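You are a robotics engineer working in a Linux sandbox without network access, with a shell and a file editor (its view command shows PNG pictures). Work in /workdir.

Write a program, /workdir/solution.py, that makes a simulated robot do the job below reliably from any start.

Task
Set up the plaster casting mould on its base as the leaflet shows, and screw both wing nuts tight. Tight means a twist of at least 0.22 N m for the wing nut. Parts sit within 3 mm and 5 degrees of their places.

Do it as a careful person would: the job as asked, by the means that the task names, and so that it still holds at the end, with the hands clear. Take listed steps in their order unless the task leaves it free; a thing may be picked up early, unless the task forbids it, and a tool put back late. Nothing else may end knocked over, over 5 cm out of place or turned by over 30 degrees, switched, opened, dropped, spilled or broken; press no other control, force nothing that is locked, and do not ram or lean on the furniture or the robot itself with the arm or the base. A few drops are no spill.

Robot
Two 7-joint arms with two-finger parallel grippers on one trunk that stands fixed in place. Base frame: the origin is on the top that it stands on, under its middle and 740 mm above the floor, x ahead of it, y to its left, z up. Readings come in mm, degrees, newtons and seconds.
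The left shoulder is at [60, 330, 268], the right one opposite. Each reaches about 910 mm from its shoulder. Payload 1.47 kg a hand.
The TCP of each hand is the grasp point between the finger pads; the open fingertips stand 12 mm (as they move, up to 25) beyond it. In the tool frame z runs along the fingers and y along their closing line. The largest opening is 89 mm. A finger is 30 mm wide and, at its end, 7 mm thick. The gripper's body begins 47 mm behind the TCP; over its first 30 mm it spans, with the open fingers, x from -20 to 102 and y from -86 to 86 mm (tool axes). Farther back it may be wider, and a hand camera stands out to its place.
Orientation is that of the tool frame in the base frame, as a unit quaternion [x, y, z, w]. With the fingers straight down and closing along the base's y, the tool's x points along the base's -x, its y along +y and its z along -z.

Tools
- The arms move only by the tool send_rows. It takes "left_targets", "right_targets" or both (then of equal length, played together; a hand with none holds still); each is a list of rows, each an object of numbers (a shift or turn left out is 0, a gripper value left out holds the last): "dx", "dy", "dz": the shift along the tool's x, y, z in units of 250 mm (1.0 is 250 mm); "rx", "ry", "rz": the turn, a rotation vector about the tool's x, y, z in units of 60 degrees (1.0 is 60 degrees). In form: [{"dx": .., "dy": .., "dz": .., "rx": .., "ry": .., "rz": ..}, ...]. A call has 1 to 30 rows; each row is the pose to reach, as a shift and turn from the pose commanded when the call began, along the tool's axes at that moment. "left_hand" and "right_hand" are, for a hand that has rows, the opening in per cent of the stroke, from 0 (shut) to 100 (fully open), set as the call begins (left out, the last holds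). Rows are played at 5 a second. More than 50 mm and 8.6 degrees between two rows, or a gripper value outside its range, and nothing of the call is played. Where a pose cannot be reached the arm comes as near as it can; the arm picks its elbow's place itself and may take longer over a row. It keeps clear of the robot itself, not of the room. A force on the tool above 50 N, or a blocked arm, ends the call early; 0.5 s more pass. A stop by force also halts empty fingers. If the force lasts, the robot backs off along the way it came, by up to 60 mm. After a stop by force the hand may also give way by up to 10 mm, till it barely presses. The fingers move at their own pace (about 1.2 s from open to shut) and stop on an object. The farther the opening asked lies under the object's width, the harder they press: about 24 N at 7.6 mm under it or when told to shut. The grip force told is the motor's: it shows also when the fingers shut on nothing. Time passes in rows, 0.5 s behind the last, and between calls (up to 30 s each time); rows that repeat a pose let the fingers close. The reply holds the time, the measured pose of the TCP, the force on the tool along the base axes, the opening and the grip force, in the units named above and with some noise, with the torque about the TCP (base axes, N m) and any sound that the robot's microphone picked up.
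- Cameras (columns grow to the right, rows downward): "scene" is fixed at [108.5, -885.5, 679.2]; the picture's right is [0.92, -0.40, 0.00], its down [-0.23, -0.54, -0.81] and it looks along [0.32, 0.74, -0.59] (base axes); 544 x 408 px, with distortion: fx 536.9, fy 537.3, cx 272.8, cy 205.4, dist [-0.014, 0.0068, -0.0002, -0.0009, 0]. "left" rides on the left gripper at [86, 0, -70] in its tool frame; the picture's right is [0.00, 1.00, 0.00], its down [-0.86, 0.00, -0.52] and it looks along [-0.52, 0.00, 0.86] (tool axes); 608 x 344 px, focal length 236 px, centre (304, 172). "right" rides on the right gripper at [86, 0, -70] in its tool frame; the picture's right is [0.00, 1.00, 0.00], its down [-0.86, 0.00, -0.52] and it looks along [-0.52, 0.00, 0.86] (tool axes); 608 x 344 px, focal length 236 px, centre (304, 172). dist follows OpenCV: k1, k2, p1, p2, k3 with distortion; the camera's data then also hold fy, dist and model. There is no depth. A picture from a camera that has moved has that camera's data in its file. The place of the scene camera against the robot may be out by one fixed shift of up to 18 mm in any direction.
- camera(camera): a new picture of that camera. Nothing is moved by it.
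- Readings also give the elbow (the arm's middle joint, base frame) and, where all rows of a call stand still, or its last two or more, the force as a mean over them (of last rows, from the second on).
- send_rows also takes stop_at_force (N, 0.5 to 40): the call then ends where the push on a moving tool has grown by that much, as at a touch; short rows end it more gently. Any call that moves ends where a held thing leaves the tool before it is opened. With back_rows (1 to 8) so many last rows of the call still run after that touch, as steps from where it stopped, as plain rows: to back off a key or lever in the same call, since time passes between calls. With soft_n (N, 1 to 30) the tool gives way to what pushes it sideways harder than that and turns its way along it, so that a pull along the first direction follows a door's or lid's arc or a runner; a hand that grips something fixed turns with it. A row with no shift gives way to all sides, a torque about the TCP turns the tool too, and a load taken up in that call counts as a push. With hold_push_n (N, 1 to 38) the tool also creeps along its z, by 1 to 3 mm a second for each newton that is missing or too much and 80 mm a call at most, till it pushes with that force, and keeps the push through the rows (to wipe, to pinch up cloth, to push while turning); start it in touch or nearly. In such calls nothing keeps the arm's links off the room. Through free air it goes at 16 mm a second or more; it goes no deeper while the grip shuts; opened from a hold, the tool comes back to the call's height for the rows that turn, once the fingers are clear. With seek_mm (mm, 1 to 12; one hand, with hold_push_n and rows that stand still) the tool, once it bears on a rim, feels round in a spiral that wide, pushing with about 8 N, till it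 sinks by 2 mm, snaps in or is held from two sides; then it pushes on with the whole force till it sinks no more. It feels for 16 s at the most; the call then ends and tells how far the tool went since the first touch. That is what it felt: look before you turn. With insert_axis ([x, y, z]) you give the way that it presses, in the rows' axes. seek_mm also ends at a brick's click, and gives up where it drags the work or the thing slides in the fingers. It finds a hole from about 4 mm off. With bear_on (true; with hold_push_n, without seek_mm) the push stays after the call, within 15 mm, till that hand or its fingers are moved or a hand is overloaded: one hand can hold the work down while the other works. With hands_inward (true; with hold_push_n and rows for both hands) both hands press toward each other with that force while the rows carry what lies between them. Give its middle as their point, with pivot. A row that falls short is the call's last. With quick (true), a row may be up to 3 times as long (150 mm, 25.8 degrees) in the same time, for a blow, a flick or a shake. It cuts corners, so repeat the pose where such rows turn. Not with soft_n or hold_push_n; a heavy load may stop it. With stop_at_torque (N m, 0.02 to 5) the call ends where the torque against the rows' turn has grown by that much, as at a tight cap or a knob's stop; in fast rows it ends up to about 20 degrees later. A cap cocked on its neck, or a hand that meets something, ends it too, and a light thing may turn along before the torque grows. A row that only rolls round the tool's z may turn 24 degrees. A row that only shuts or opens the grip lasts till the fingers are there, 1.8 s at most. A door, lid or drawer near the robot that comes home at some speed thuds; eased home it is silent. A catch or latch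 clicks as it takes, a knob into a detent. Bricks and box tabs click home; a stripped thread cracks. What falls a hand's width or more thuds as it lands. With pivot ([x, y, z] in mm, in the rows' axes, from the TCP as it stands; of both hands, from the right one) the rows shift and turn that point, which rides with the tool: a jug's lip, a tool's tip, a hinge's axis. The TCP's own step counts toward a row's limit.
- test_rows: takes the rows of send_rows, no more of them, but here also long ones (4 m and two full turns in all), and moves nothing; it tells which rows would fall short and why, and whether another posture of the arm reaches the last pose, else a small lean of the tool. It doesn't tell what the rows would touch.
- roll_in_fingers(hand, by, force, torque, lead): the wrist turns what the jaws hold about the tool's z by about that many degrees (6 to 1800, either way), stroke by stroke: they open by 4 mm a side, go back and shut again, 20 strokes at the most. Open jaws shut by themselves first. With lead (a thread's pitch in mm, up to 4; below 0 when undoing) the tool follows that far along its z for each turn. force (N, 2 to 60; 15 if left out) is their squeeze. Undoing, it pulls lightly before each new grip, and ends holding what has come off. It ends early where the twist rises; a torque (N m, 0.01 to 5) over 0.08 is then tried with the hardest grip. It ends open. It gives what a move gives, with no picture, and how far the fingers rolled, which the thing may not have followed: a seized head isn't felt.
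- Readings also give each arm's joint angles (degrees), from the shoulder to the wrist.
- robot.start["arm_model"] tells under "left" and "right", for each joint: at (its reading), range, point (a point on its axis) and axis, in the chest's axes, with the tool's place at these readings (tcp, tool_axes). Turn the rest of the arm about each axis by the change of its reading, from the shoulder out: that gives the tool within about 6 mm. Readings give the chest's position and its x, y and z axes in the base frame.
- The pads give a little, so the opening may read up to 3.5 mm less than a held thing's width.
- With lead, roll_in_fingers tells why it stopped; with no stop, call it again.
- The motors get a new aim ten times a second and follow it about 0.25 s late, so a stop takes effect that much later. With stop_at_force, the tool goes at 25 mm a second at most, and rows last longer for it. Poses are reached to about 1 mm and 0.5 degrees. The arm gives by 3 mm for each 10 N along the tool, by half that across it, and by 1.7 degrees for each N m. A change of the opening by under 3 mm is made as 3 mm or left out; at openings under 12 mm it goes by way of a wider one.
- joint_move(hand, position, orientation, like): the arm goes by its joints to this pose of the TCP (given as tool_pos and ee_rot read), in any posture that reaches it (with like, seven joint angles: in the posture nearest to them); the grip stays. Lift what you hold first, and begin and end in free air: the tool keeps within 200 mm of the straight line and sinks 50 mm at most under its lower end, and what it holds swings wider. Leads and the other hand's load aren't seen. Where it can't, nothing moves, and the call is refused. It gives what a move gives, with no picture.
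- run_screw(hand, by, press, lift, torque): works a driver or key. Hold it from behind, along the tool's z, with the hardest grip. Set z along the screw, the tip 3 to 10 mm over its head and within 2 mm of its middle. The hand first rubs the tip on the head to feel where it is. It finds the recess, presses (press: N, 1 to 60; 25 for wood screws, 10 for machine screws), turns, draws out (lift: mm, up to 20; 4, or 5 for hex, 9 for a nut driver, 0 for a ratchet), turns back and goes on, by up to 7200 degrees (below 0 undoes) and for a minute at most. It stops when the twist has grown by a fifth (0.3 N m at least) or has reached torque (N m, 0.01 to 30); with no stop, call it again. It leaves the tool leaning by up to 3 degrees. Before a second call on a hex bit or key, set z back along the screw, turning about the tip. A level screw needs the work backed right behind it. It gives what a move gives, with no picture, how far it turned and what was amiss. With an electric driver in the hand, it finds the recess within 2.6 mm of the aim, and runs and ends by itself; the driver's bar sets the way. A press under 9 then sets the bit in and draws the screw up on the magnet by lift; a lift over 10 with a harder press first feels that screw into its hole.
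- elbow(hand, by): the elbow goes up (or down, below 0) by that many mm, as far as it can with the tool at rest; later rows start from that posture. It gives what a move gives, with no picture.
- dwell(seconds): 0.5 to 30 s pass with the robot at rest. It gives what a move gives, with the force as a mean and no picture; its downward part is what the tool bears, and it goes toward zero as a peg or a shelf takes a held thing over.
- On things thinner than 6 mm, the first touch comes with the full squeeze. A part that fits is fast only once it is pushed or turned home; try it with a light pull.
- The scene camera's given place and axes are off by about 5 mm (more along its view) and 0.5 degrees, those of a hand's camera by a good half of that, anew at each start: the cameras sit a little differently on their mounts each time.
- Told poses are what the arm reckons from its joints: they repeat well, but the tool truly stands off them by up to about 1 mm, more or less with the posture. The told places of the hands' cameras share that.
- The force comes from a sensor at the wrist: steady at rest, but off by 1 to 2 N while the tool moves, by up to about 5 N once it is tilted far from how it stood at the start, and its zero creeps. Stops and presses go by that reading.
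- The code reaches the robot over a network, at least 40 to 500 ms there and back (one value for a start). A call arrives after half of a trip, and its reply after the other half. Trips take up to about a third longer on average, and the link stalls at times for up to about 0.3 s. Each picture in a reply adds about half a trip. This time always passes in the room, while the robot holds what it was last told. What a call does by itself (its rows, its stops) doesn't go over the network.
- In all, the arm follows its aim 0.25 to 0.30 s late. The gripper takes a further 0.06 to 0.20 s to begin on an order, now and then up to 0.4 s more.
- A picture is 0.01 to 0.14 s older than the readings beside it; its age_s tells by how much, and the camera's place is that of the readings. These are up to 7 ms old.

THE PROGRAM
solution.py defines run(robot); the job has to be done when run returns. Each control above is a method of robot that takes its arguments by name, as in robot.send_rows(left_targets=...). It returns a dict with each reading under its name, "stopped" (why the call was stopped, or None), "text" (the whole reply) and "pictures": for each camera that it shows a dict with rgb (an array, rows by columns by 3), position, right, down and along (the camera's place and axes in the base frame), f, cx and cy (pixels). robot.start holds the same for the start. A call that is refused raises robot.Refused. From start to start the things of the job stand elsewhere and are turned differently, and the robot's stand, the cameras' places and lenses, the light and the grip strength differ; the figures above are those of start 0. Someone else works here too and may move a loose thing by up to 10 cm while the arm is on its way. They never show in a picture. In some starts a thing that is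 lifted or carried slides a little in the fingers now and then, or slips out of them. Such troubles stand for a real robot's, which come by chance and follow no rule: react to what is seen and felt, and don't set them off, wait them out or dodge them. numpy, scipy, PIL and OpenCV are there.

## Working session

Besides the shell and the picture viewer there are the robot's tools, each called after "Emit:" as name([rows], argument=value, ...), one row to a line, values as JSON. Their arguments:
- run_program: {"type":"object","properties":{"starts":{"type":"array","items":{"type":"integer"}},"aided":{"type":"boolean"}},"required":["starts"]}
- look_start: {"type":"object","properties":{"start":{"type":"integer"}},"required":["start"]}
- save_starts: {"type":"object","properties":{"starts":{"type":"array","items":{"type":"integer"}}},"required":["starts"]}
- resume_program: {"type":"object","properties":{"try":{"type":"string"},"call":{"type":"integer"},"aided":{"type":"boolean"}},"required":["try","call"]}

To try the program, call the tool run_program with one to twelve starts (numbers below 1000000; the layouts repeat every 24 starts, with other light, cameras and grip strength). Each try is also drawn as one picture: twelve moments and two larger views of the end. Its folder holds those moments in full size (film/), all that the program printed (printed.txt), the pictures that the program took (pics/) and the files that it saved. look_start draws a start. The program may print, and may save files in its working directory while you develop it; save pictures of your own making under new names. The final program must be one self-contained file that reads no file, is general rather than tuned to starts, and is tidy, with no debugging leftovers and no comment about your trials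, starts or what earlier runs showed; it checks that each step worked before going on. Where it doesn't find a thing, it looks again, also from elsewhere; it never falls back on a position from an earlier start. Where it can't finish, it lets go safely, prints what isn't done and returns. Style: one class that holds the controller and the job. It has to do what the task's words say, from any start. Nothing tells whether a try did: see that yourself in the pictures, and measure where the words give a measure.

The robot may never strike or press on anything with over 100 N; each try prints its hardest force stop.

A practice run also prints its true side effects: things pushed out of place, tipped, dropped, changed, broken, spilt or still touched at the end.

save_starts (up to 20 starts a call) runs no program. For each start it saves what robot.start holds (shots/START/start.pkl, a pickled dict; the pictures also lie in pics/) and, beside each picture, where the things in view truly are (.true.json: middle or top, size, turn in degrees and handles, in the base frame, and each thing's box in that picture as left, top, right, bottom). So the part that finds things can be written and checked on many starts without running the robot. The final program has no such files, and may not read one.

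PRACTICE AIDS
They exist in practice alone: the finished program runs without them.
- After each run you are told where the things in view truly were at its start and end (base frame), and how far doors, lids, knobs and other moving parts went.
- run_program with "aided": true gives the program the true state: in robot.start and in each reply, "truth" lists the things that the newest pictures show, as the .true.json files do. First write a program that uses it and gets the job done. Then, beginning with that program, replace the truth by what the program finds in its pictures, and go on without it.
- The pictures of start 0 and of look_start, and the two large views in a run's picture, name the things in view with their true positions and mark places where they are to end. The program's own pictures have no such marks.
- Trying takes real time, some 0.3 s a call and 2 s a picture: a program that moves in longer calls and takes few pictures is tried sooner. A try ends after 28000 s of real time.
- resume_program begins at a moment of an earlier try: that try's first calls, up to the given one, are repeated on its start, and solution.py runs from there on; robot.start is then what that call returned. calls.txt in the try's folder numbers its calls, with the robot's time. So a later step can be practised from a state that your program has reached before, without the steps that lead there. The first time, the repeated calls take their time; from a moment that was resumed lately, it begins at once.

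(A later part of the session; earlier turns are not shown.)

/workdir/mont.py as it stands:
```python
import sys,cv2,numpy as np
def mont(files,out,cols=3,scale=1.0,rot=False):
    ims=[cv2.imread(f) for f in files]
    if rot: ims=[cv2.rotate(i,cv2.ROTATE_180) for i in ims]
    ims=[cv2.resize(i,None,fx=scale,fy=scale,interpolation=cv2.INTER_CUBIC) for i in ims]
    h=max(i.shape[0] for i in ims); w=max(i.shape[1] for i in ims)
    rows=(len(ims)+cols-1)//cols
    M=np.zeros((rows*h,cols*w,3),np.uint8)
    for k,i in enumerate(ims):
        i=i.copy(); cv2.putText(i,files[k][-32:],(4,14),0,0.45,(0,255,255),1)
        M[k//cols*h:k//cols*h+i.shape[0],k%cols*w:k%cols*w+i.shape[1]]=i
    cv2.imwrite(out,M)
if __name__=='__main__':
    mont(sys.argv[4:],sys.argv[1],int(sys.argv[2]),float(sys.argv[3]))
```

Emit:
run_program(starts=[553,560,561,562,563,564,565,566,567,568,569,570], aided=false)

```text
start 553: the program ran to its end; ended at 1032 s after 522 calls; force stops 0; side effects: none; picture: runs/074_start553/film.png
truly, at the start (base frame, mm): mould base middle [209.0, -118.0, 44.0], turned 14.0 degrees; pink bead mould middle [404.0, 217.0, 10.0], turned -93.0 degrees; long board middle [417.0, -115.0, 31.0], turned -90.0 degrees; long board middle [457.0, -115.0, 31.0], turned -90.0 degrees; long board middle [497.0, -115.0, 31.0], turned -90.0 degrees; end board middle [280.0, -304.0, 28.0], turned 0.0 degrees; clamp block middle [345.0, -404.0, 27.0], turned 148.0 degrees; end board middle [280.0, -346.0, 28.0], turned 0.0 degrees; clamp block middle [520.0, -378.0, 27.0], turned -121.0 degrees; wing nut middle [445.0, 72.0, 8.0], turned -58.0 degrees; wing nut middle [387.0, 34.0, 8.0], turned 163.0 degrees; mould leaflet middle [624.0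, -115.0, 133.0], turned -90.0 degrees; dimmer knob middle [320.0, 290.0, 7.0], turned -90.0 degrees
truly, at the end (base frame, mm): mould base middle [209.0, -116.0, 44.0], turned 14.0 degrees; pink bead mould middle [203.0, -87.0, 28.0], turned 14.0 degrees; blue dentil mould middle [217.0, -143.0, 28.0], turned -166.0 degrees; long board middle [224.0, -172.0, 38.0], turned -166.0 degrees; long board middle [196.0, -59.0, 38.0], turned 14.0 degrees; long board middle [210.0, -115.0, 38.0], turned -166.0 degrees; end board middle [142.0, -132.0, 40.0], turned 104.0 degrees; clamp block middle [303.0, -93.0, 45.0], turned -166.0 degrees; end board middle [278.0, -98.0, 40.0], turned 104.0 degrees; clamp block middle [116.0, -139.0, 45.0], turned 14.0 degrees; wing nut middle [318.0, -89.0, 82.0], turned -25.0 degrees; wing nut middle [101.0, -143.0, 82.0], turned 93.0 degrees; dimmer knob middle [320.0, 344.0, 7.0], turned -90.0 degrees; dimmer knob middle [320.0, 290.0, 7.0], turned -90.0 degrees; dimmer knob middle [260.0, 290.0, 7.0], turned -90.0 degrees; grid frame middle [363.0, 544.0, 4.0], turned -90.0 degrees
A wing nut is tight, at 0.32 N m.
A wing nut is tight, at 0.30 N m.
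The mould is set up and both wing nuts are tight.

start 560: the program ran to its end; ended at 1251 s after 549 calls; force stops 0; side effects: none; picture: runs/074_start560/film.png
truly, at the start (base frame, mm): mould base middle [273.0, -283.0, 44.0], turned -91.0 degrees; pink bead mould middle [469.0, -56.0, 10.0], turned 107.0 degrees; blue dentil mould middle [224.0, -21.0, 10.0], turned -25.0 degrees; long board middle [417.0, -265.0, 31.0], turned -90.0 degrees; long board middle [457.0, -265.0, 31.0], turned -90.0 degrees; long board middle [497.0, -265.0, 31.0], turned -90.0 degrees; end board middle [280.0, -454.0, 28.0], turned 0.0 degrees; clamp block middle [265.0, -554.0, 27.0], turned -23.0 degrees; end board middle [280.0, -496.0, 28.0], turned 0.0 degrees; clamp block middle [481.0, -499.0, 27.0], turned -140.0 degrees; wing nut middle [298.0, 69.0, 8.0], turned -43.0 degrees; wing nut middle [357.0, 63.0, 8.0], turned -129.0 degrees; dimmer knob middle [320.0, 140.0, 7.0], turned -90.0 degrees; mould leaflet middle [624.0, -265.0, 133.0], turned -90.0 degrees; dimmer knob middle [320.0, 194.0, 7.0], turned -90.0 degrees
truly, at the end (base frame, mm): mould base middle [273.0, -281.0, 44.0], turned -91.0 degrees; pink bead mould middle [244.0, -280.0, 28.0], turned -91.0 degrees; blue dentil mould middle [302.0, -282.0, 28.0], turned 89.0 degrees; long board middle [273.0, -281.0, 38.0], turned 89.0 degrees; long board middle [331.0, -282.0, 38.0], turned -91.0 degrees; long board middle [215.0, -279.0, 38.0], turned -91.0 degrees; end board middle [274.0, -210.0, 40.0], turned -1.0 degrees; clamp block middle [276.0, -185.0, 45.0], turned -92.0 degrees; end board middle [271.0, -351.0, 40.0], turned -1.0 degrees; clamp block middle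 [271.0, -377.0, 45.0], turned 88.0 degrees; wing nut middle [270.0, -393.0, 82.0], turned 45.0 degrees; wing nut middle [276.0, -169.0, 82.0], turned -136.0 degrees; grid frame middle [363.0, 394.0, 4.0], turned -90.0 degrees; cover plate middle [447.0, 387.0, 10.0], turned -90.0 degrees; dimmer knob middle [320.0, 194.0, 7.0], turned -90.0 degrees; dimmer knob middle [260.0, 194.0, 7.0], turned -90.0 degrees
A wing nut is tight, at 0.36 N m.
A wing nut is tight, at 0.30 N m.
The mould is set up and both wing nuts are tight.

start 561: the program ran to its end; ended at 1158 s after 561 calls; force stops 0; side effects: none; picture: runs/074_start561/film.png
truly, at the start (base frame, mm): mould base middle [219.0, -106.0, 44.0], turned 163.0 degrees; pink bead mould middle [249.0, 72.0, 10.0], turned 8.0 degrees; long board middle [417.0, -115.0, 31.0], turned -90.0 degrees; long board middle [457.0, -115.0, 31.0], turned -90.0 degrees; long board middle [497.0, -115.0, 31.0], turned -90.0 degrees; end board middle [280.0, -304.0, 28.0], turned 0.0 degrees; clamp block middle [431.0, -298.0, 27.0], turned -32.0 degrees; end board middle [280.0, -346.0, 28.0], turned 0.0 degrees; clamp block middle [412.0, -388.0, 27.0], turned 159.0 degrees; wing nut middle [427.0, 30.0, 8.0], turned 93.0 degrees; wing nut middle [464.0, 143.0, 8.0], turned -134.0 degrees; mould leaflet middle [618.0, -92.0, 133.0], turned -88.0 degrees
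truly, at the end (base frame, mm): mould base middle [218.0, -106.0, 44.0], turned 162.0 degrees; pink bead mould middle [209.0, -133.0, 28.0], turned 162.0 degrees; blue dentil mould middle [227.0, -78.0, 28.0], turned 163.0 degrees; long board middle [200.0, -160.0, 38.0], turned 162.0 degrees; long board middle [235.0, -50.0, 38.0], turned -18.0 degrees; long board middle [217.0, -105.0, 38.0], turned -18.0 degrees; end board middle [285.0, -126.0, 40.0], turned 72.0 degrees; clamp block middle [310.0, -135.0, 45.0], turned 162.0 degrees; end board middle [150.0, -83.0, 40.0], turned 72.0 degrees; clamp block middle [125.0, -77.0, 45.0], turned -18.0 degrees; wing nut middle [111.0, -72.0, 82.0], turned 169.0 degrees; wing nut middle [324.0, -140.0, 82.0], turned -63.0 degrees; switch leaflet middle [624.0, 540.0, 133.0], turned -90.0 degrees
A wing nut is tight, at 0.43 N m.
A wing nut is tight, at 0.32 N m.
The mould is set up and both wing nuts are tight.

start 562: the program ran to its end; ended at 1625 s after 717 calls; force stops 0; side effects: none; picture: runs/074_start562/film.png
truly, at the start (base frame, mm): mould base middle [272.0, -316.0, 44.0], turned -87.0 degrees; pink bead mould middle [360.0, -91.0, 10.0], turned 174.0 degrees; blue dentil mould middle [208.0, -39.0, 10.0], turned -171.0 degrees; long board middle [417.0, -315.0, 31.0], turned -90.0 degrees; long board middle [457.0, -315.0, 31.0], turned -90.0 degrees; long board middle [497.0, -315.0, 31.0], turned -90.0 degrees; end board middle [280.0, -504.0, 28.0], turned 0.0 degrees; clamp block middle [472.0, -588.0, 27.0], turned 24.0 degrees; end board middle [280.0, -546.0, 28.0], turned 0.0 degrees; clamp block middle [417.0, -518.0, 27.0], turned 165.0 degrees; wing nut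 middle [374.0, 44.0, 8.0], turned 119.0 degrees; wing nut middle [276.0, 38.0, 8.0], turned -122.0 degrees; dimmer knob middle [320.0, 90.0, 7.0], turned -90.0 degrees; dimmer knob middle [260.0, 90.0, 7.0], turned -90.0 degrees; dimmer knob middle [320.0, 144.0, 7.0], turned -90.0 degrees; mould leaflet middle [624.0, -315.0, 133.0], turned -90.0 degrees
truly, at the end (base frame, mm): mould base middle [272.0, -314.0, 44.0], turned -87.0 degrees; pink bead mould middle [243.0, -315.0, 28.0], turned 93.0 degrees; blue dentil mould middle [301.0, -313.0, 28.0], turned -88.0 degrees; long board middle [214.0, -316.0, 38.0], turned -87.0 degrees; long board middle [330.0, -311.0, 38.0], turned 93.0 degrees; long board middle [272.0, -314.0, 38.0], turned 93.0 degrees; end board middle [275.0, -384.0, 40.0], turned 3.0 degrees; clamp block middle [276.0, -410.0, 45.0], turned 92.0 degrees; end board middle [270.0, -243.0, 40.0], turned 3.0 degrees; clamp block middle [268.0, -218.0, 45.0], turned -88.0 degrees; wing nut middle [267.0, -202.0, 82.0], turned 48.0 degrees; wing nut middle [277.0, -426.0, 82.0], turned -134.0 degrees; grid frame middle [363.0, 344.0, 4.0], turned -90.0 degrees; dimmer module middle [359.0, 552.0, 22.0], turned -90.0 degrees; cover plate middle [447.0, 337.0, 10.0], turned -90.0 degrees; red switch middle [426.0, 552.0, 19.0], turned -90.0 degrees
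Setback: the long board slipped out of the fingers
Setback: the grip on the long board failed
Setback: the grip on the long board failed
Setback: the long board is not where it was
Setback: the end board slipped out of the fingers
A wing nut is tight, at 0.42 N m.
Setback: the wing nut slipped out of the fingers
Setback: the wing nut slipped out of the fingers
A wing nut is tight, at 0.35 N m.
The mould is set up and both wing nuts are tight.

start 563: the program ran to its end; ended at 1072 s after 544 calls; force stops 0; side effects: none; picture: runs/074_start563/film.png
truly, at the start (base frame, mm): mould base middle [218.0, -80.0, 44.0], turned -10.0 degrees; pink bead mould middle [334.0, 84.0, 10.0], turned -5.0 degrees; blue dentil mould middle [239.0, 193.0, 10.0], turned 142.0 degrees; long board middle [417.0, -115.0, 31.0], turned -90.0 degrees; long board middle [457.0, -115.0, 31.0], turned -90.0 degrees; long board middle [497.0, -115.0, 31.0], turned -90.0 degrees; end board middle [280.0, -304.0, 28.0], turned 0.0 degrees; clamp block middle [422.0, -325.0, 27.0], turned -157.0 degrees; end board middle [280.0, -346.0, 28.0], turned 0.0 degrees; clamp block middle [389.0, -394.0, 27.0], turned 48.0 degrees; wing nut middle [380.0, 185.0, 8.0], turned -90.0 degrees; wing nut middle [458.0, 90.0, 8.0], turned -11.0 degrees; mould leaflet middle [620.0, -95.0, 133.0], turned -90.0 degrees
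truly, at the end (base frame, mm): mould base middle [220.0, -80.0, 44.0], turned -11.0 degrees; pink bead mould middle [214.0, -109.0, 28.0], turned -12.0 degrees; blue dentil mould middle [225.0, -52.0, 28.0], turned 168.0 degrees; long board middle [209.0, -137.0, 38.0], turned -12.0 degrees; long board middle [231.0, -23.0, 38.0], turned -12.0 degrees; long board middle [220.0, -80.0, 38.0], turned -12.0 degrees; end board middle [289.0, -95.0, 40.0], turned -101.0 degrees; clamp block middle [314.0, -99.0, 45.0], turned 169.0 degrees; end board middle [150.0, -66.0, 40.0], turned 79.0 degrees; clamp block middle [125.0, -60.0, 45.0], turned -11.0 degrees; wing nut middle [110.0, -58.0, 82.0], turned 4.0 degrees; wing nut middle [330.0, -102.0, 82.0], turned -53.0 degrees; grid frame middle [363.0, 544.0, 4.0], turned -90.0 degrees; cover plate middle [447.0, 537.0, 10.0], turned -90.0 degrees; switch leaflet middle [624.0, 540.0, 133.0], turned -90.0 degrees
A wing nut is tight, at 0.36 N m.
A wing nut is tight, at 0.35 N m.
The mould is set up and both wing nuts are tight.

start 564: the program ran to its end; ended at 1621 s after 829 calls; force stops 0; side effects: none; picture: runs/074_start564/film.png
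truly, at the start (base frame, mm): mould base middle [238.0, -119.0, 44.0], turned -95.0 degrees; pink bead mould middle [278.0, 67.0, 10.0], turned -2.0 degrees; blue dentil mould middle [225.0, 188.0, 10.0], turned 167.0 degrees; long board middle [417.0, -115.0, 31.0], turned -90.0 degrees; long board middle [457.0, -115.0, 31.0], turned -90.0 degrees; long board middle [497.0, -115.0, 31.0], turned -90.0 degrees; end board middle [280.0, -304.0, 28.0], turned 0.0 degrees; clamp block middle [379.0, -397.0, 27.0], turned 124.0 degrees; end board middle [280.0, -346.0, 28.0], turned 0.0 degrees; clamp block middle [452.0, -249.0, 27.0], turned 163.0 degrees; wing nut middle [484.0, 117.0, 8.0], turned 160.0 degrees; wing nut middle [419.0, 33.0, 8.0], turned 124.0 degrees; mould leaflet middle [624.0, -115.0, 133.0], turned -90.0 degrees
truly, at the end (base frame, mm): mould base middle [237.0, -119.0, 44.0], turned -96.0 degrees; pink bead mould middle [208.0, -116.0, 28.0], turned -96.0 degrees; blue dentil mould middle [266.0, -121.0, 28.0], turned -96.0 degrees; long board middle [295.0, -124.0, 38.0], turned 85.0 degrees; long board middle [179.0, -112.0, 38.0], turned 85.0 degrees; long board middle [237.0, -118.0, 38.0], turned -95.0 degrees; end board middle [231.0, -188.0, 40.0], turned -5.0 degrees; clamp block middle [246.0, -22.0, 45.0], turned -96.0 degrees; end board middle [243.0, -48.0, 40.0], turned 174.0 degrees; clamp block middle [228.0, -215.0, 45.0], turned 84.0 degrees; wing nut middle [226.0, -230.0, 82.0], turned -78.0 degrees; wing nut middle [248.0, -7.0, 82.0], turned -36.0 degrees; dimmer knob middle [320.0, 290.0, 7.0], turned -90.0 degrees; grid frame middle [363.0, 544.0, 4.0], turned -90.0 degrees; cover plate middle [447.0, 537.0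, 10.0], turned -90.0 degrees; switch leaflet middle [624.0, 540.0, 133.0], turned -90.0 degrees
Setback: the blue mould doesn't go into its place
Setback: the blue mould slipped out of the fingers
Setback: something is in the hand's way
Setback: the blue mould is not where it was
Setback: the long board slipped out of the fingers
A wing nut is tight, at 0.37 N m.
A wing nut is tight, at 0.37 N m.
The mould is set up and both wing nuts are tight.

start 565: the program ran to its end; ended at 1062 s after 538 calls; force stops 0; side effects: none; picture: runs/074_start565/film.png
truly, at the start (base frame, mm): mould base middle [257.0, -169.0, 44.0], turned 109.0 degrees; pink bead mould middle [265.0, 27.0, 10.0], turned 0.0 degrees; long board middle [417.0, -165.0, 31.0], turned -90.0 degrees; long board middle [457.0, -165.0, 31.0], turned -90.0 degrees; long board middle [497.0, -165.0, 31.0], turned -90.0 degrees; end board middle [280.0, -354.0, 28.0], turned 0.0 degrees; clamp block middle [438.0, -306.0, 27.0], turned 170.0 degrees; end board middle [280.0, -396.0, 28.0], turned 0.0 degrees; clamp block middle [406.0, -436.0, 27.0], turned -166.0 degrees; wing nut middle [426.0, 82.0, 8.0], turned 21.0 degrees; wing nut middle [455.0, 196.0, 8.0], turned 13.0 degrees; mould leaflet middle [622.0, -164.0, 133.0], turned -89.0 degrees; dimmer knob middle [320.0, 240.0, 7.0], turned -90.0 degrees
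truly, at the end (base frame, mm): mould base middle [255.0, -169.0, 44.0], turned 107.0 degrees; pink bead mould middle [228.0, -178.0, 28.0], turned 108.0 degrees; blue dentil mould middle [283.0, -160.0, 28.0], turned -73.0 degrees; long board middle [255.0, -169.0, 38.0], turned -73.0 degrees; long board middle [310.0, -151.0, 38.0], turned 107.0 degrees; long board middle [200.0, -186.0, 38.0], turned 107.0 degrees; end board middle [234.0, -101.0, 40.0], turned -163.0 degrees; clamp block middle [226.0, -77.0, 45.0], turned -73.0 degrees; end board middle [276.0, -236.0, 40.0], turned 18.0 degrees; clamp block middle [285.0, -262.0, 45.0], turned 108.0 degrees; wing nut middle [288.0, -276.0, 82.0], turned 65.0 degrees; wing nut middle [221.0, -62.0, 82.0], turned 68.0 degrees; dimmer knob middle [320.0, 294.0, 7.0], turned -90.0 degrees; dimmer knob middle [320.0, 240.0, 7.0], turned -90.0 degrees; dimmer knob middle [260.0, 240.0, 7.0], turned -90.0 degrees; switch leaflet middle [624.0, 490.0, 133.0], turned -90.0 degrees
Setback: the wing nut is not where it was
A wing nut is tight, at 0.36 N m.
A wing nut is tight, at 0.32 N m.
The mould is set up and both wing nuts are tight.

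start 566: the program ran to its end; ended at 1779 s after 795 calls; force stops 0; side effects: none; picture: runs/074_start566/film.png
truly, at the start (base frame, mm): mould base middle [294.0, -255.0, 44.0], turned -92.0 degrees; pink bead mould middle [278.0, -50.0, 10.0], turned 6.0 degrees; blue dentil mould middle [163.0, 82.0, 10.0], turned -170.0 degrees; long board middle [417.0, -265.0, 31.0], turned -90.0 degrees; long board middle [457.0, -265.0, 31.0], turned -90.0 degrees; long board middle [497.0, -265.0, 31.0], turned -90.0 degrees; end board middle [280.0, -454.0, 28.0], turned 0.0 degrees; clamp block middle [411.0, -453.0, 27.0], turned 21.0 degrees; end board middle [280.0, -496.0, 28.0], turned 0.0 degrees; clamp block middle [471.0, -523.0, 27.0], turned -129.0 degrees; wing nut middle [411.0, -47.0, 8.0], turned 162.0 degrees; mould leaflet middle [624.0, -265.0, 133.0], turned -90.0 degrees; dimmer knob middle [320.0, 140.0, 7.0], turned -90.0 degrees; dimmer knob middle [260.0, 140.0, 7.0], turned -90.0 degrees; dimmer knob middle [320.0, 194.0, 7.0], turned -90.0 degrees
truly, at the end (base frame, mm): mould base middle [292.0, -253.0, 44.0], turned -93.0 degrees; pink bead mould middle [263.0, -251.0, 28.0], turned -93.0 degrees; blue dentil mould middle [322.0, -254.0, 28.0], turned 87.0 degrees; long board middle [351.0, -255.0, 38.0], turned 87.0 degrees; long board middle [235.0, -249.0, 38.0], turned -93.0 degrees; long board middle [293.0, -252.0, 38.0], turned 87.0 degrees; end board middle [295.0, -181.0, 40.0], turned 177.0 degrees; clamp block middle [297.0, -156.0, 45.0], turned -92.0 degrees; end board middle [290.0, -323.0, 40.0], turned 177.0 degrees; clamp block middle [288.0, -350.0, 45.0], turned 88.0 degrees; wing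 nut middle [297.0, -141.0, 82.0], turned 131.0 degrees; wing nut middle [287.0, -365.0, 82.0], turned -126.0 degrees; cover plate middle [447.0, 387.0, 10.0], turned -90.0 degrees; dimmer module middle [225.0, 602.0, 22.0], turned -90.0 degrees; dimmer knob middle [260.0, 194.0, 7.0], turned -90.0 degrees; switch leaflet middle [624.0, 390.0, 133.0], turned -90.0 degrees
Setback: the wing nut slipped out of the fingers
A wing nut is tight, at 0.33 N m.
Setback: the grip on the wing nut failed
Setback: the grip on the wing nut failed
Setback: the grip on the wing nut failed
Setback: the grip on the wing nut failed
Setback: the grip on the wing nut failed
Setback: the wing nut slipped out of the fingers
A wing nut is tight, at 0.35 N m.
The mould is set up and both wing nuts are tight.

start 567: the program ran to its end; ended at 1279 s after 627 calls; force stops 0; side effects: none; picture: runs/074_start567/film.png
truly, at the start (base frame, mm): mould base middle [222.0, -137.0, 44.0], turned -177.0 degrees; pink bead mould middle [350.0, 104.0, 10.0], turned 6.0 degrees; blue dentil mould middle [55.0, 107.0, 10.0], turned -163.0 degrees; long board middle [417.0, -115.0, 31.0], turned -90.0 degrees; long board middle [457.0, -115.0, 31.0], turned -90.0 degrees; long board middle [497.0, -115.0, 31.0], turned -90.0 degrees; end board middle [280.0, -304.0, 28.0], turned 0.0 degrees; clamp block middle [338.0, -397.0, 27.0], turned -145.0 degrees; end board middle [280.0, -346.0, 28.0], turned 0.0 degrees; clamp block middle [434.0, -386.0, 27.0], turned 167.0 degrees; wing nut middle [490.0, 21.0, 8.0], turned 106.0 degrees; wing nut middle [384.0, 33.0, 8.0], turned 41.0 degrees; mould leaflet middle [623.0, -108.0, 133.0], turned -91.0 degrees
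truly, at the end (base frame, mm): mould base middle [221.0, -136.0, 44.0], turned -177.0 degrees; pink bead mould middle [220.0, -107.0, 28.0], turned 3.0 degrees; blue dentil mould middle [223.0, -165.0, 28.0], turned -177.0 degrees; long board middle [219.0, -78.0, 38.0], turned 3.0 degrees; long board middle [224.0, -194.0, 38.0], turned 3.0 degrees; long board middle [221.0, -136.0, 38.0], turned 3.0 degrees; end board middle [151.0, -139.0, 40.0], turned 93.0 degrees; clamp block middle [318.0, -131.0, 45.0], turned -177.0 degrees; end board middle [291.0, -133.0, 40.0], turned -87.0 degrees; clamp block middle [124.0, -140.0, 45.0], turned 3.0 degrees; wing nut middle [333.0, -131.0, 82.0], turned -39.0 degrees; wing nut middle [109.0, -142.0, 82.0], turned 144.0 degrees; dimmer knob middle [320.0, 344.0, 7.0], turned -90.0 degrees; dimmer knob middle [320.0, 290.0, 7.0], turned -90.0 degrees; grid frame middle [363.0, 544.0, 4.0], turned -90.0 degrees; switch leaflet middle [624.0, 540.0, 133.0], turned -90.0 degrees
Setback: the long board slipped out of the fingers
A wing nut is tight, at 0.36 N m.
A wing nut is tight, at 0.34 N m.
The mould is set up and both wing nuts are tight.

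start 568: the program ran to its end; ended at 1114 s after 565 calls; force stops 0; side effects: none; picture: runs/074_start568/film.png
truly, at the start (base frame, mm): mould base middle [226.0, -115.0, 44.0], turned 179.0 degrees; pink bead mould middle [415.0, 201.0, 10.0], turned -155.0 degrees; blue dentil mould middle [256.0, 152.0, 10.0], turned 7.0 degrees; long board middle [417.0, -115.0, 31.0], turned -90.0 degrees; long board middle [457.0, -115.0, 31.0], turned -90.0 degrees; long board middle [497.0, -115.0, 31.0], turned -90.0 degrees; end board middle [280.0, -304.0, 28.0], turned 0.0 degrees; clamp block middle [457.0, -256.0, 27.0], turned 143.0 degrees; end board middle [280.0, -346.0, 28.0], turned 0.0 degrees; clamp block middle [447.0, -410.0, 27.0], turned 17.0 degrees; wing nut middle [447.0, 22.0, 8.0], turned -158.0 degrees; wing nut middle [88.0, 165.0, 8.0], turned 120.0 degrees; mould leaflet middle [624.0, -115.0, 133.0], turned -90.0 degrees
truly, at the end (base frame, mm): mould base middle [229.0, -115.0, 44.0], turned 179.0 degrees; pink bead mould middle [228.0, -144.0, 28.0], turned 179.0 degrees; blue dentil mould middle [229.0, -87.0, 28.0], turned -1.0 degrees; long board middle [231.0, -57.0, 38.0], turned -1.0 degrees; long board middle [229.0, -173.0, 38.0], turned 179.0 degrees; long board middle [230.0, -116.0, 38.0], turned -1.0 degrees; end board middle [159.0, -114.0, 40.0], turned 89.0 degrees; clamp block middle [132.0, -114.0, 45.0], turned -1.0 degrees; end board middle [301.0, -117.0, 40.0], turned -91.0 degrees; clamp block middle [326.0, -116.0, 45.0], turned 179.0 degrees; wing nut middle [117.0, -114.0, 82.0], turned -101.0 degrees; wing nut middle [341.0, -117.0, 82.0], turned 138.0 degrees; dimmer knob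 middle [320.0, 344.0, 7.0], turned -90.0 degrees; dimmer knob middle [260.0, 344.0, 7.0], turned -90.0 degrees; dimmer knob middle [320.0, 290.0, 7.0], turned -90.0 degrees; dimmer knob middle [260.0, 290.0, 7.0], turned -90.0 degrees
A wing nut is tight, at 0.33 N m.
A wing nut is tight, at 0.36 N m.
The mould is set up and both wing nuts are tight.

start 569: the program ran to its end; ended at 1100 s after 544 calls; force stops 0; side effects: none; picture: runs/074_start569/film.png
truly, at the start (base frame, mm): mould base middle [269.0, -321.0, 44.0], turned -94.0 degrees; pink bead mould middle [307.0, -116.0, 10.0], turned 2.0 degrees; blue dentil mould middle [221.0, -6.0, 10.0], turned 124.0 degrees; long board middle [417.0, -315.0, 31.0], turned -90.0 degrees; long board middle [457.0, -315.0, 31.0], turned -90.0 degrees; long board middle [497.0, -315.0, 31.0], turned -90.0 degrees; end board middle [280.0, -504.0, 28.0], turned 0.0 degrees; clamp block middle [435.0, -457.0, 27.0], turned 161.0 degrees; end board middle [280.0, -546.0, 28.0], turned 0.0 degrees; clamp block middle [412.0, -528.0, 27.0], turned -157.0 degrees; wing nut middle [413.0, -77.0, 8.0], turned 41.0 degrees; wing nut middle [409.0, -154.0, 8.0], turned 7.0 degrees; mould leaflet middle [624.0, -315.0, 133.0], turned -90.0 degrees; dimmer knob middle [320.0, 90.0, 7.0], turned -90.0 degrees; dimmer knob middle [260.0, 90.0, 7.0], turned -90.0 degrees; dimmer knob middle [320.0, 144.0, 7.0], turned -90.0 degrees
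truly, at the end (base frame, mm): mould base middle [257.0, -320.0, 44.0], turned -96.0 degrees; pink bead mould middle [228.0, -317.0, 28.0], turned 84.0 degrees; blue dentil mould middle [285.0, -323.0, 28.0], turned 84.0 degrees; long board middle [257.0, -320.0, 38.0], turned 84.0 degrees; long board middle [315.0, -326.0, 38.0], turned -96.0 degrees; long board middle [199.0, -314.0, 38.0], turned -96.0 degrees; end board middle [265.0, -249.0, 40.0], turned -6.0 degrees; clamp block middle [267.0, -224.0, 45.0], turned -95.0 degrees; end board middle [250.0, -390.0, 40.0], turned -6.0 degrees; clamp block middle [247.0, -416.0, 45.0], turned 84.0 degrees; wing nut middle [268.0, -208.0, 82.0], turned -164.0 degrees; wing nut middle [245.0, -431.0, 82.0], turned 43.0 degrees; grid frame middle [363.0, 344.0, 4.0], turned -90.0 degrees; cover plate middle [447.0, 337.0, 10.0], turned -90.0 degrees; switch leaflet middle [624.0, 340.0, 133.0], turned -90.0 degrees; dimmer knob middle [320.0, 144.0, 7.0], turned -90.0 degrees
A wing nut is tight, at 0.36 N m.
A wing nut is tight, at 0.35 N m.
The mould is set up and both wing nuts are tight.

start 570: the program ran to its end; ended at 1059 s after 541 calls; force stops 0; side effects: none; picture: runs/074_start570/film.png
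truly, at the start (base frame, mm): mould base middle [208.0, -114.0, 44.0], turned 6.0 degrees; pink bead mould middle [158.0, 38.0, 10.0], turned -7.0 degrees; blue dentil mould middle [99.0, 151.0, 10.0], turned -89.0 degrees; long board middle [417.0, -115.0, 31.0], turned -90.0 degrees; long board middle [457.0, -115.0, 31.0], turned -90.0 degrees; long board middle [497.0, -115.0, 31.0], turned -90.0 degrees; end board middle [280.0, -304.0, 28.0], turned 0.0 degrees; clamp block middle [408.0, -291.0, 27.0], turned -83.0 degrees; end board middle [280.0, -346.0, 28.0], turned 0.0 degrees; clamp block middle [483.0, -278.0, 27.0], turned 63.0 degrees; wing nut middle [302.0, 209.0, 8.0], turned 40.0 degrees; wing nut middle [378.0, 229.0, 8.0], turned -77.0 degrees; mould leaflet middle [624.0, -115.0, 133.0], turned -90.0 degrees; dimmer knob middle [320.0, 290.0, 7.0], turned -90.0 degrees; dimmer knob middle [260.0, 290.0, 7.0], turned -90.0 degrees
truly, at the end (base frame, mm): mould base middle [204.0, -113.0, 44.0], turned 5.0 degrees; pink bead mould middle [201.0, -84.0, 28.0], turned 5.0 degrees; blue dentil mould middle [206.0, -142.0, 28.0], turned 5.0 degrees; long board middle [199.0, -55.0, 38.0], turned 5.0 degrees; long board middle [209.0, -171.0, 38.0], turned -175.0 degrees; long board middle [204.0, -113.0, 38.0], turned -175.0 degrees; end board middle [133.0, -119.0, 40.0], turned 95.0 degrees; clamp block middle [107.0, -121.0, 45.0], turned 6.0 degrees; end board middle [274.0, -107.0, 40.0], turned -85.0 degrees; wing nut middle [92.0, -123.0, 82.0], turned 82.0 degrees; dimmer knob middle [320.0, 344.0, 7.0], turned -90.0 degrees; dimmer knob middle [260.0, 344.0, 7.0], turned -90.0 degrees; dimmer knob middle [320.0, 290.0, 7.0],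 turned -90.0 degrees; dimmer knob middle [260.0, 290.0, 7.0], turned -90.0 degrees; grid frame middle [363.0, 544.0, 4.0], turned -90.0 degrees; cover plate middle [447.0, 537.0, 10.0], turned -90.0 degrees
A wing nut is tight, at 0.34 N m.
A wing nut is tight, at 0.39 N m.
The mould is set up and both wing nuts are tight.
```

```bash
cd /workdir; cmp solution.py final_074.py && echo same; ls runs/074_start570; ls runs/074_start570/pics | tail -12; tail -30 runs/074_start570/printed.txt
```

```text
same
calls.txt
film
film.png
pics
printed.txt
solution.py
579_right.json
579_right.png
581_right.json
581_right.png
583_right.json
583_right.png
585_right.json
585_right.png
587_right.json
587_right.png
589_right.json
589_right.png
A wing nut is tight, at 0.34 N m.
A wing nut is tight, at 0.39 N m.
The mould is set up and both wing nuts are tight.
```

View /workdir/runs/074_start570/film.png

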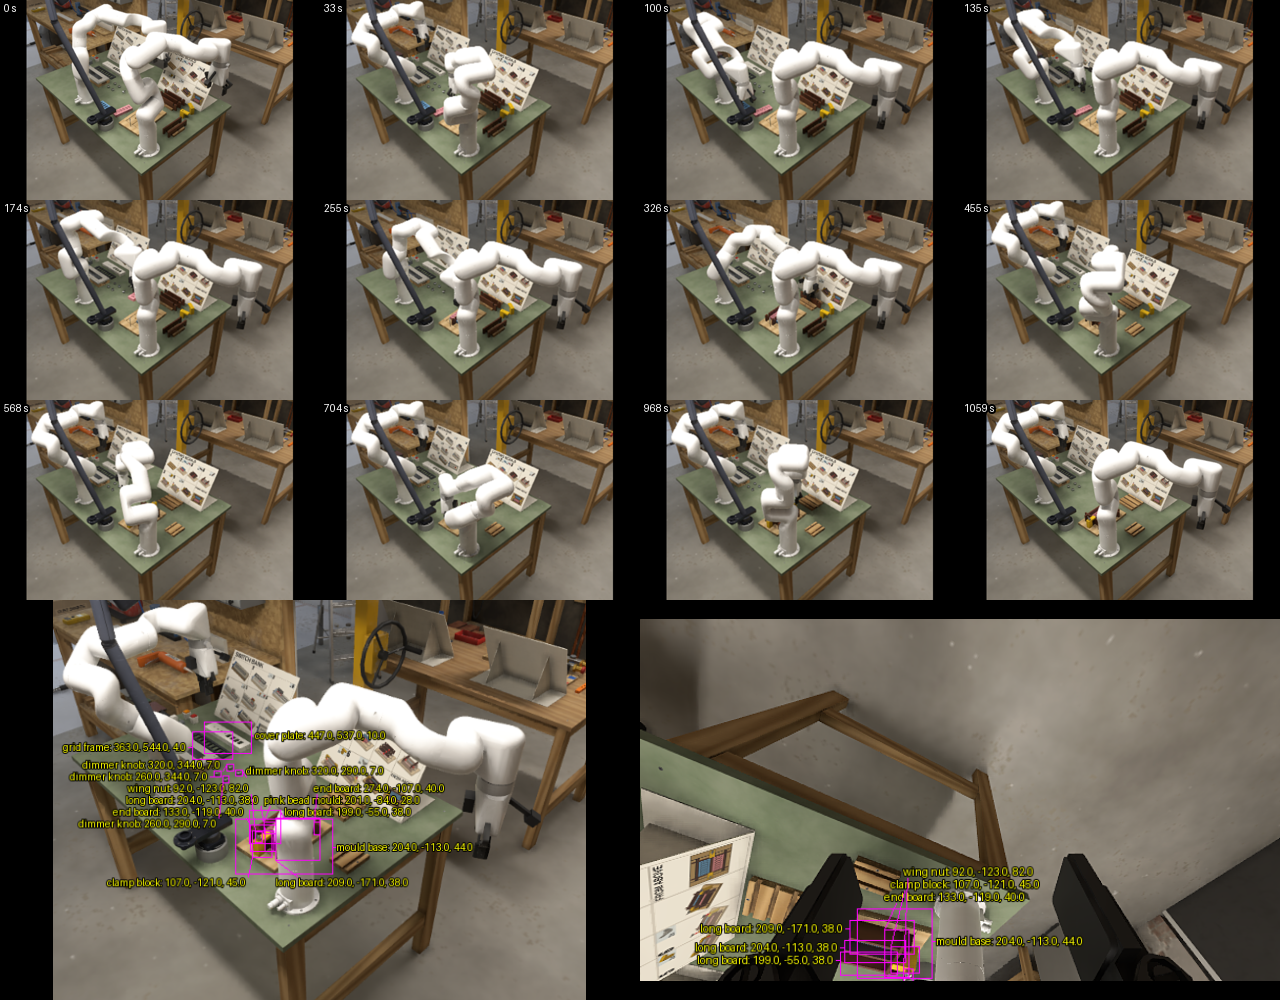

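```bash
cd /workdir; python mont.py /tmp/a.png 3 0.9 $(ls runs/074_start570/pics/*.png | tail -9); tail -25 runs/074_start570/calls.txt | cut -c1-160
```

```text
516 1009.7 s dwell
517 1010.8 s dwell
518 1011.8 s send_rows
519 1013.4 s dwell
520 1014.4 s dwell
521 1015.5 s dwell
522 1016.5 s dwell
523 1017.7 s send_rows
524 1018.8 s send_rows
525 1018.8 s camera
526 1021.6 s send_rows
527 1025.7 s joint_move
528 1027.3 s send_rows
529 1027.4 s camera
530 1033.1 s joint_move
531 1033.2 s camera
532 1038.6 s joint_move
533 1038.7 s camera
534 1040.7 s joint_move
535 1040.7 s camera
536 1042.5 s joint_move
537 1042.6 s camera
538 1044.6 s joint_move
539 1044.7 s camera
540 1058.8 s joint_move
```

View /tmp/a.png

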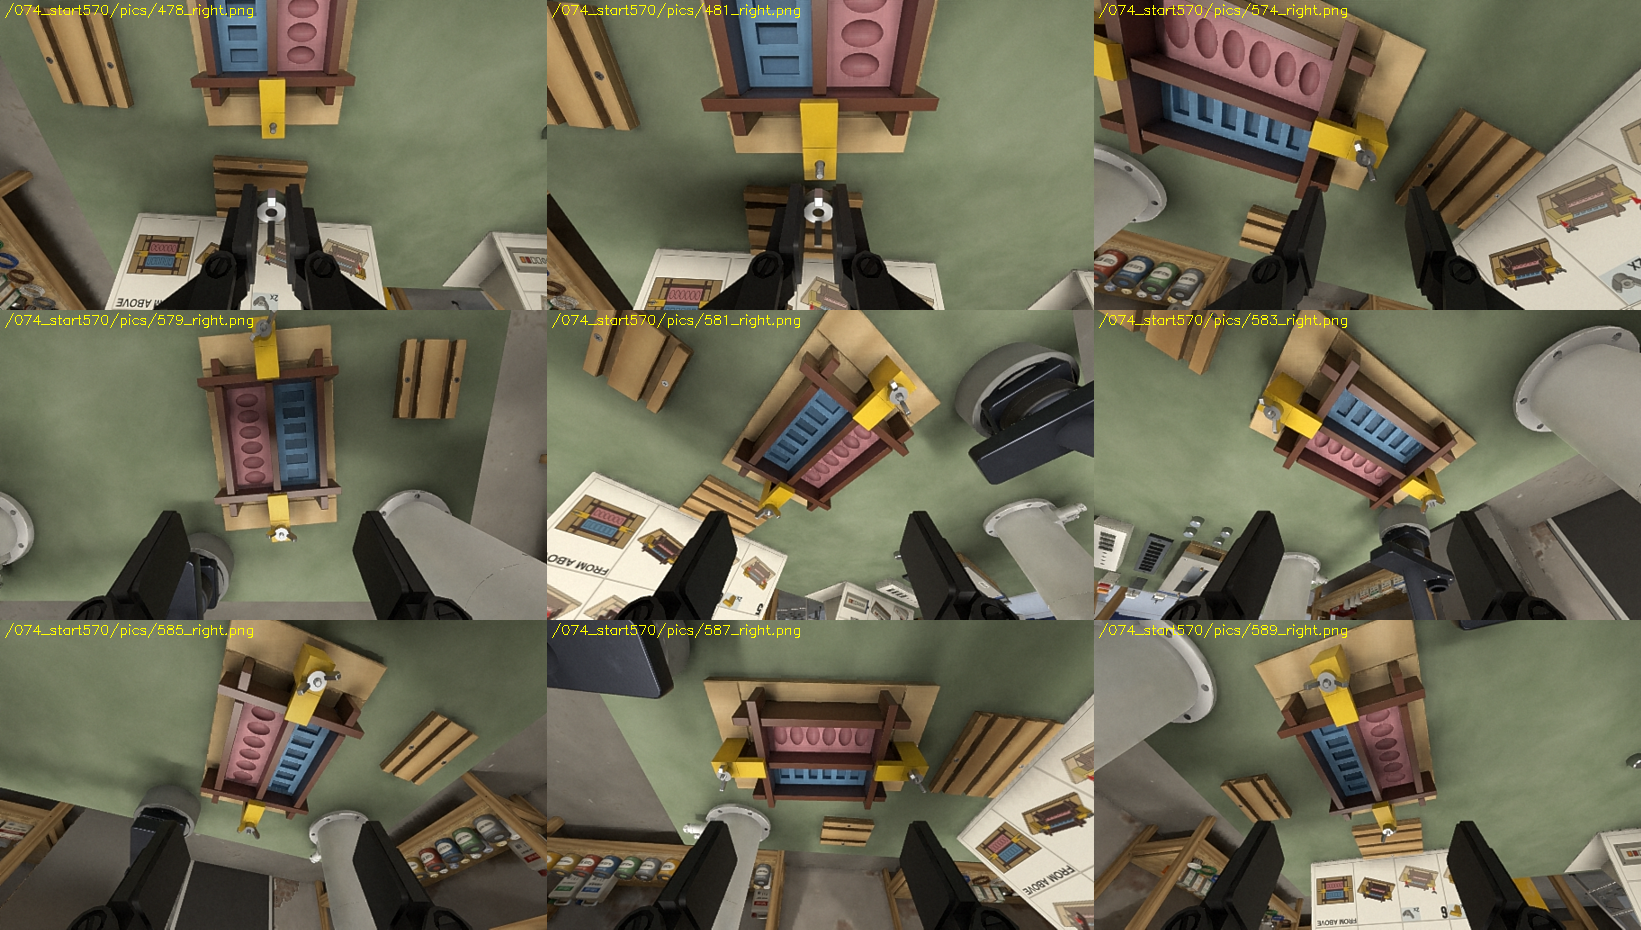

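```bash
cd /workdir; cat runs/074_start566/printed.txt; wc solution.py; grep -n "^class \|^def \|    def " solution.py | cut -c1-120
```

```text
Setback: the wing nut slipped out of the fingers
A wing nut is tight, at 0.33 N m.
Setback: the grip on the wing nut failed
Setback: the grip on the wing nut failed
Setback: the grip on the wing nut failed
Setback: the grip on the wing nut failed
Setback: the grip on the wing nut failed
Setback: the wing nut slipped out of the fingers
A wing nut is tight, at 0.35 N m.
The mould is set up and both wing nuts are tight.
 1797 11811 97268 solution.py
21:def shift(x=0.0, y=0.0, z=0.0):
27:def turn(axis, degrees):
33:def nudge(step):
40:def step_of(pose):
44:def inverse(pose):
48:def carry(pose, points):
52:def heading(pose):
56:def wrap(degrees, period=360.0):
60:def length(vectors):
64:def unit(vectors):
70:def box(x, y, z):
74:def plate(outline, thickness):
78:def post(x, radius, z, sides=16):
83:def bevelled(x0, x1, z0, z1, bevel, thickness):
89:def make_shape(solids, spacing=3.0):
109:def cast(shape, eye, targets):
124:def depth_in(shape, points):
129:def clearance(shape, pose, others, most=25.0, by="points"):
144:def visible_edges(shape, eye, up, margin):
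211:def fingertip(gap):
216:def finger_solids(gap, grow=0.0):
232:def hand_shape(gap):
243:def chroma(rgb):
248:def bench_colour(pictures):
258:def told_pose(picture):
264:def make_view(picture, bench, camera, misfit, gap):
283:def colour_map(view, colour):
293:def project(view, points):
298:def in_picture(view, pixels, border=2):
302:def unblocked(view, points, blockers=()):
312:def sample(image, pixels):
317:def edges_in_view(view, shape, pose, blockers=()):
329:def colour_fit(inner, outer, outline, top):
334:def match(view, colour, edges, poses, band):
346:def edge_offsets(view, colour, pixels, normals, outline, top, reach):
366:def edge_equations(view, colour, edges, pose, reach):
383:def all_equations(views, kind, pose, blockers, reach):
394:def refine(views, kind, pose, frame, spread, blockers=(), reaches=(3, 3, 2, 1.5, 1.5)):
410:def finger_edges(view):
417:def finger_equations(view, reach):
422:def rough_misfit(views):
430:def calibrate(views, misfit, reaches, base=None):
447:def grid(*ranges):
451:def plan_map(views, colour, height, corner, size):
464:def template_cells(radius):
470:def best_fits(plan, template, yaws, area, most, apart):
488:def propose(views, kind, rest, area, most):
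505:def find_leaflets(views):
507:    def plan(corner, size):
514:def judge(views, kind, poses, blockers=(), pixels=1.5):
526:def locate(views, kind, pose, frame, ranges, spread, blockers=(), starts=3):
542:def known_depth(view, things):
554:def hunt(views, kind, area, others, alike, most=5):
564:    def cover(points):
596:def locate_fallen(views, kind, pose, blockers):
611:def span(most, step):
615:def level_frame(kind, pose):
619:def lying_nut(kind, pose):
623:def unrolled(kind, pose):
628:def leeway(kind, pose):
633:def locate_resting(views, kind, pose, blockers):
641:def locate_roughly(views, kind, pose, blockers):
647:def fine_detail(image):
651:def shows_peg_holes(views, blockers, pose):
664:def as_it_faces(views, kind, pose, blockers):
670:def locate_held(view, kind, pose, width):
682:def held_on_its_side(view, kind, pose, width):
699:def make_arm(start, hand):
707:def chain(arm, angles):
718:def solve_joints(arm, tools, angles):
736:def postures(arm, *stages):
757:def grips_across(width, tips, offsets, tilts=(0, 20, -20, 35, -35), frame=np.eye(4), cost=0.0, least=None):
768:def odd_grips(kind, pose):
784:def pinches(pose, source, yaw):
796:def pecks(reach_x, reach_y, step):
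803:def make_kind(name, shape, colour, sure, stage, count=1, **more):
812:def board(height, places):
849:def raised(pose, height=TRAVEL_HEIGHT):
853:def around(pose, reach):
857:def apart(shape, one, other):
862:def variants(kind, pose):
866:def nearest_variant(kind, pose, other):
870:def off_bench(tool, gap):
874:def grip_holds(grip, gap):
879:def rows_for(hand, steps):
884:def other_than(hand):
888:class MouldSetter:
891:    def __init__(self, robot):
913:    def tool(self, hand):
918:    def gap(self, hand):
921:    def play(self, hand, steps, gap=None, **options):
940:    def move(self, hand, goal, pace=30.0, **options):
946:    def feel(self, hand, goal, pace=30.0, force=6.0):
951:    def approach(self, hand, goal):
955:    def set_gap(self, hand, gap):
959:    def overhead(self, hand, tool):
964:    def rise(self, hand):
971:    def reaches(self, hand, *goals, anyhow=False):
976:    def keeps_clear(self, hand, *stops):
986:    def halfway(self, hand, angles):
997:    def swing(self, hand, goal, angles, halve=True):
1014:    def park(self, hand):
1018:    def travel(self, hand, goal, angles):
1026:    def picture(self, hand):
1034:    def look_at(self, hand, point, yaw, distance, lean=20.0, changes=(0, 20, -20, 40, -40, 70, -70, 110, -110, 180)
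1047:    def look_around(self, point, turned=0):
1059:    def near_base(self, point):
1062:    def survey(self, turned=0):
1065:    def obstacles(self, without=None):
1071:    def can_lie(self, part, pose):
1081:    def fallen_poses(self, part, views, area, others):
1094:    def novelty(self, nut, pose, others):
1100:    def find(self, part, views, area, fallen=False):
1124:    def update(self, part, pose):
1130:    def lose(self, part, pose=None):
1133:    def follow(self, part, views):
1148:    def search(self, part):
1163:    def inspect(self, views):
1173:    def adjust(self, hand, views, misfit, base=None):
1178:    def take_stock(self):
1202:    def spot(self, part):
1209:    def ease(self, hand, tools, gaps, without, sweep=0):
1231:    def takes(self, part, sources, grips):
1245:    def put_costs(self, part, hand, grip, goals, sweep=0):
1249:    def ways(self, part, sources, goals, grips, sweep=0, margin=0.0):
1264:    def free_spots(self, part, count=8):
1282:    def meetings(self, way, lays):
1304:    def reach_for(self, way):
1308:        def target(height=None):
1338:    def take(self, way):
1347:    def check_load(self):
1358:    def look_at_load(self):
1368:    def carry_to(self, goals, sweep=0):
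1379:    def let_go(self, load):
1385:    def lay(self, pose, tool):
1393:    def set_down(self, goals):
1406:    def put_back(self):
1416:    def hand_over(self, meetings):
1437:    def withdraw(self, hand, gap):
1442:    def dislodge(self, part, spots):
1458:    def relay(self, part, goals=(), sweep=0):
1494:    def fetch(self, kind, seat, sweep=0):
1510:    def press_home(self, above, wide):
1514:        def short():
1517:        def push():
1539:    def insert(self, seat, sweep=0):
1544:        def above(height, out=0.0, peck=(0, 0)):
1547:        def watch():
1579:    def stand_back(self, hand):
1586:    def confirm(self, hand, part, seat):
1600:    def place(self, kind, seat):
1609:    def twist(self, hand):
1617:    def roll(self, hand, degrees, pace=22.5, sink=0.0, **options):
1621:    def roll_back(self, hand, goal):
1631:    def run_down(self, hand, start):
1660:    def regrip(self, nut):
1669:    def check_upright(self):
1678:    def screw(self, kind, seat):
1706:    def leaflet_steps(self):
1716:    def undone(self):
1720:    def loose_at(self, kind, seat):
1731:    def tidy_up(self):
1750:    def clear_base(self):
1763:    def work_on(self):
1775:    def leave(self):
1784:    def do_job(self):
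1796:def run(robot):
```

```bash
cd /workdir; sed -n 1,90p solution.py; grep -n -i "trial\|start [0-9]\|earlier run\|debug\|open(\|truth\|pickle" solution.py
```

```text
"""Sets up the plaster casting mould as its leaflet shows and screws both wing nuts tight.

Lengths are in mm, angles in degrees, poses are 4 x 4 matrices in the base frame.
"""
from collections import Counter
from contextlib import suppress
from functools import lru_cache, partial
from itertools import product
from types import SimpleNamespace as Record

import cv2
import numpy as np
from scipy.spatial import ConvexHull
from scipy.spatial.transform import Rotation

X, Y, Z = np.eye(3)


# ---------------------------------------------------------------- poses

def shift(x=0.0, y=0.0, z=0.0):
    pose = np.eye(4)
    pose[:3, 3] = x, y, z
    return pose


def turn(axis, degrees):
    pose = np.eye(4)
    pose[:3, :3] = cv2.Rodrigues(np.radians(degrees) * np.asarray(axis, float))[0]
    return pose


def nudge(step):
    """The pose for a shift (first three numbers) and a rotation vector (last three); for rows of those, as many poses."""
    pose = np.tile(np.eye(4), (*step.shape[:-1], 1, 1))
    pose[..., :3, 3], pose[..., :3, :3] = step[..., :3], Rotation.from_rotvec(step[..., 3:], degrees=True).as_matrix()
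    return pose


def step_of(pose):
    return np.r_[pose[:3, 3], Rotation.from_matrix(pose[:3, :3]).as_rotvec(degrees=True)]


def inverse(pose):
    return np.linalg.inv(pose)


def carry(pose, points):
    return np.asarray(points, float) @ pose[:3, :3].T + pose[:3, 3]


def heading(pose):
    return np.degrees(np.arctan2(pose[1, 0], pose[0, 0]))


def wrap(degrees, period=360.0):
    return (degrees + period / 2) % period - period / 2


def length(vectors):
    return np.linalg.norm(vectors, axis=-1)


def unit(vectors):
    return vectors / (length(vectors)[..., None] + 1e-12)


# ---------------------------------------------------------------- shapes, as unions of convex solids

def box(x, y, z):
    return np.array([[a, b, c] for a in x for b in y for c in z], float)


def plate(outline, thickness):
    return np.array([[x, side * thickness / 2, z] for x, z in outline for side in (-1, 1)], float)


def post(x, radius, z, sides=16):
    angles = np.arange(sides) * 2 * np.pi / sides
    return np.array([[x + radius * np.cos(a), radius * np.sin(a), c] for a in angles for c in z])


def bevelled(x0, x1, z0, z1, bevel, thickness):
    """A plate with its two corners at z1 cut off."""
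    below = z1 - bevel * np.sign(z1 - z0)
    return plate([(x0, z0), (x1, z0), (x1, below), (x1 - bevel, z1), (x0 + bevel, z1), (x0, below)], thickness)


def make_shape(solids, spacing=3.0):
    """The faces of each solid, points spread along all edges, and points well inside."""
```

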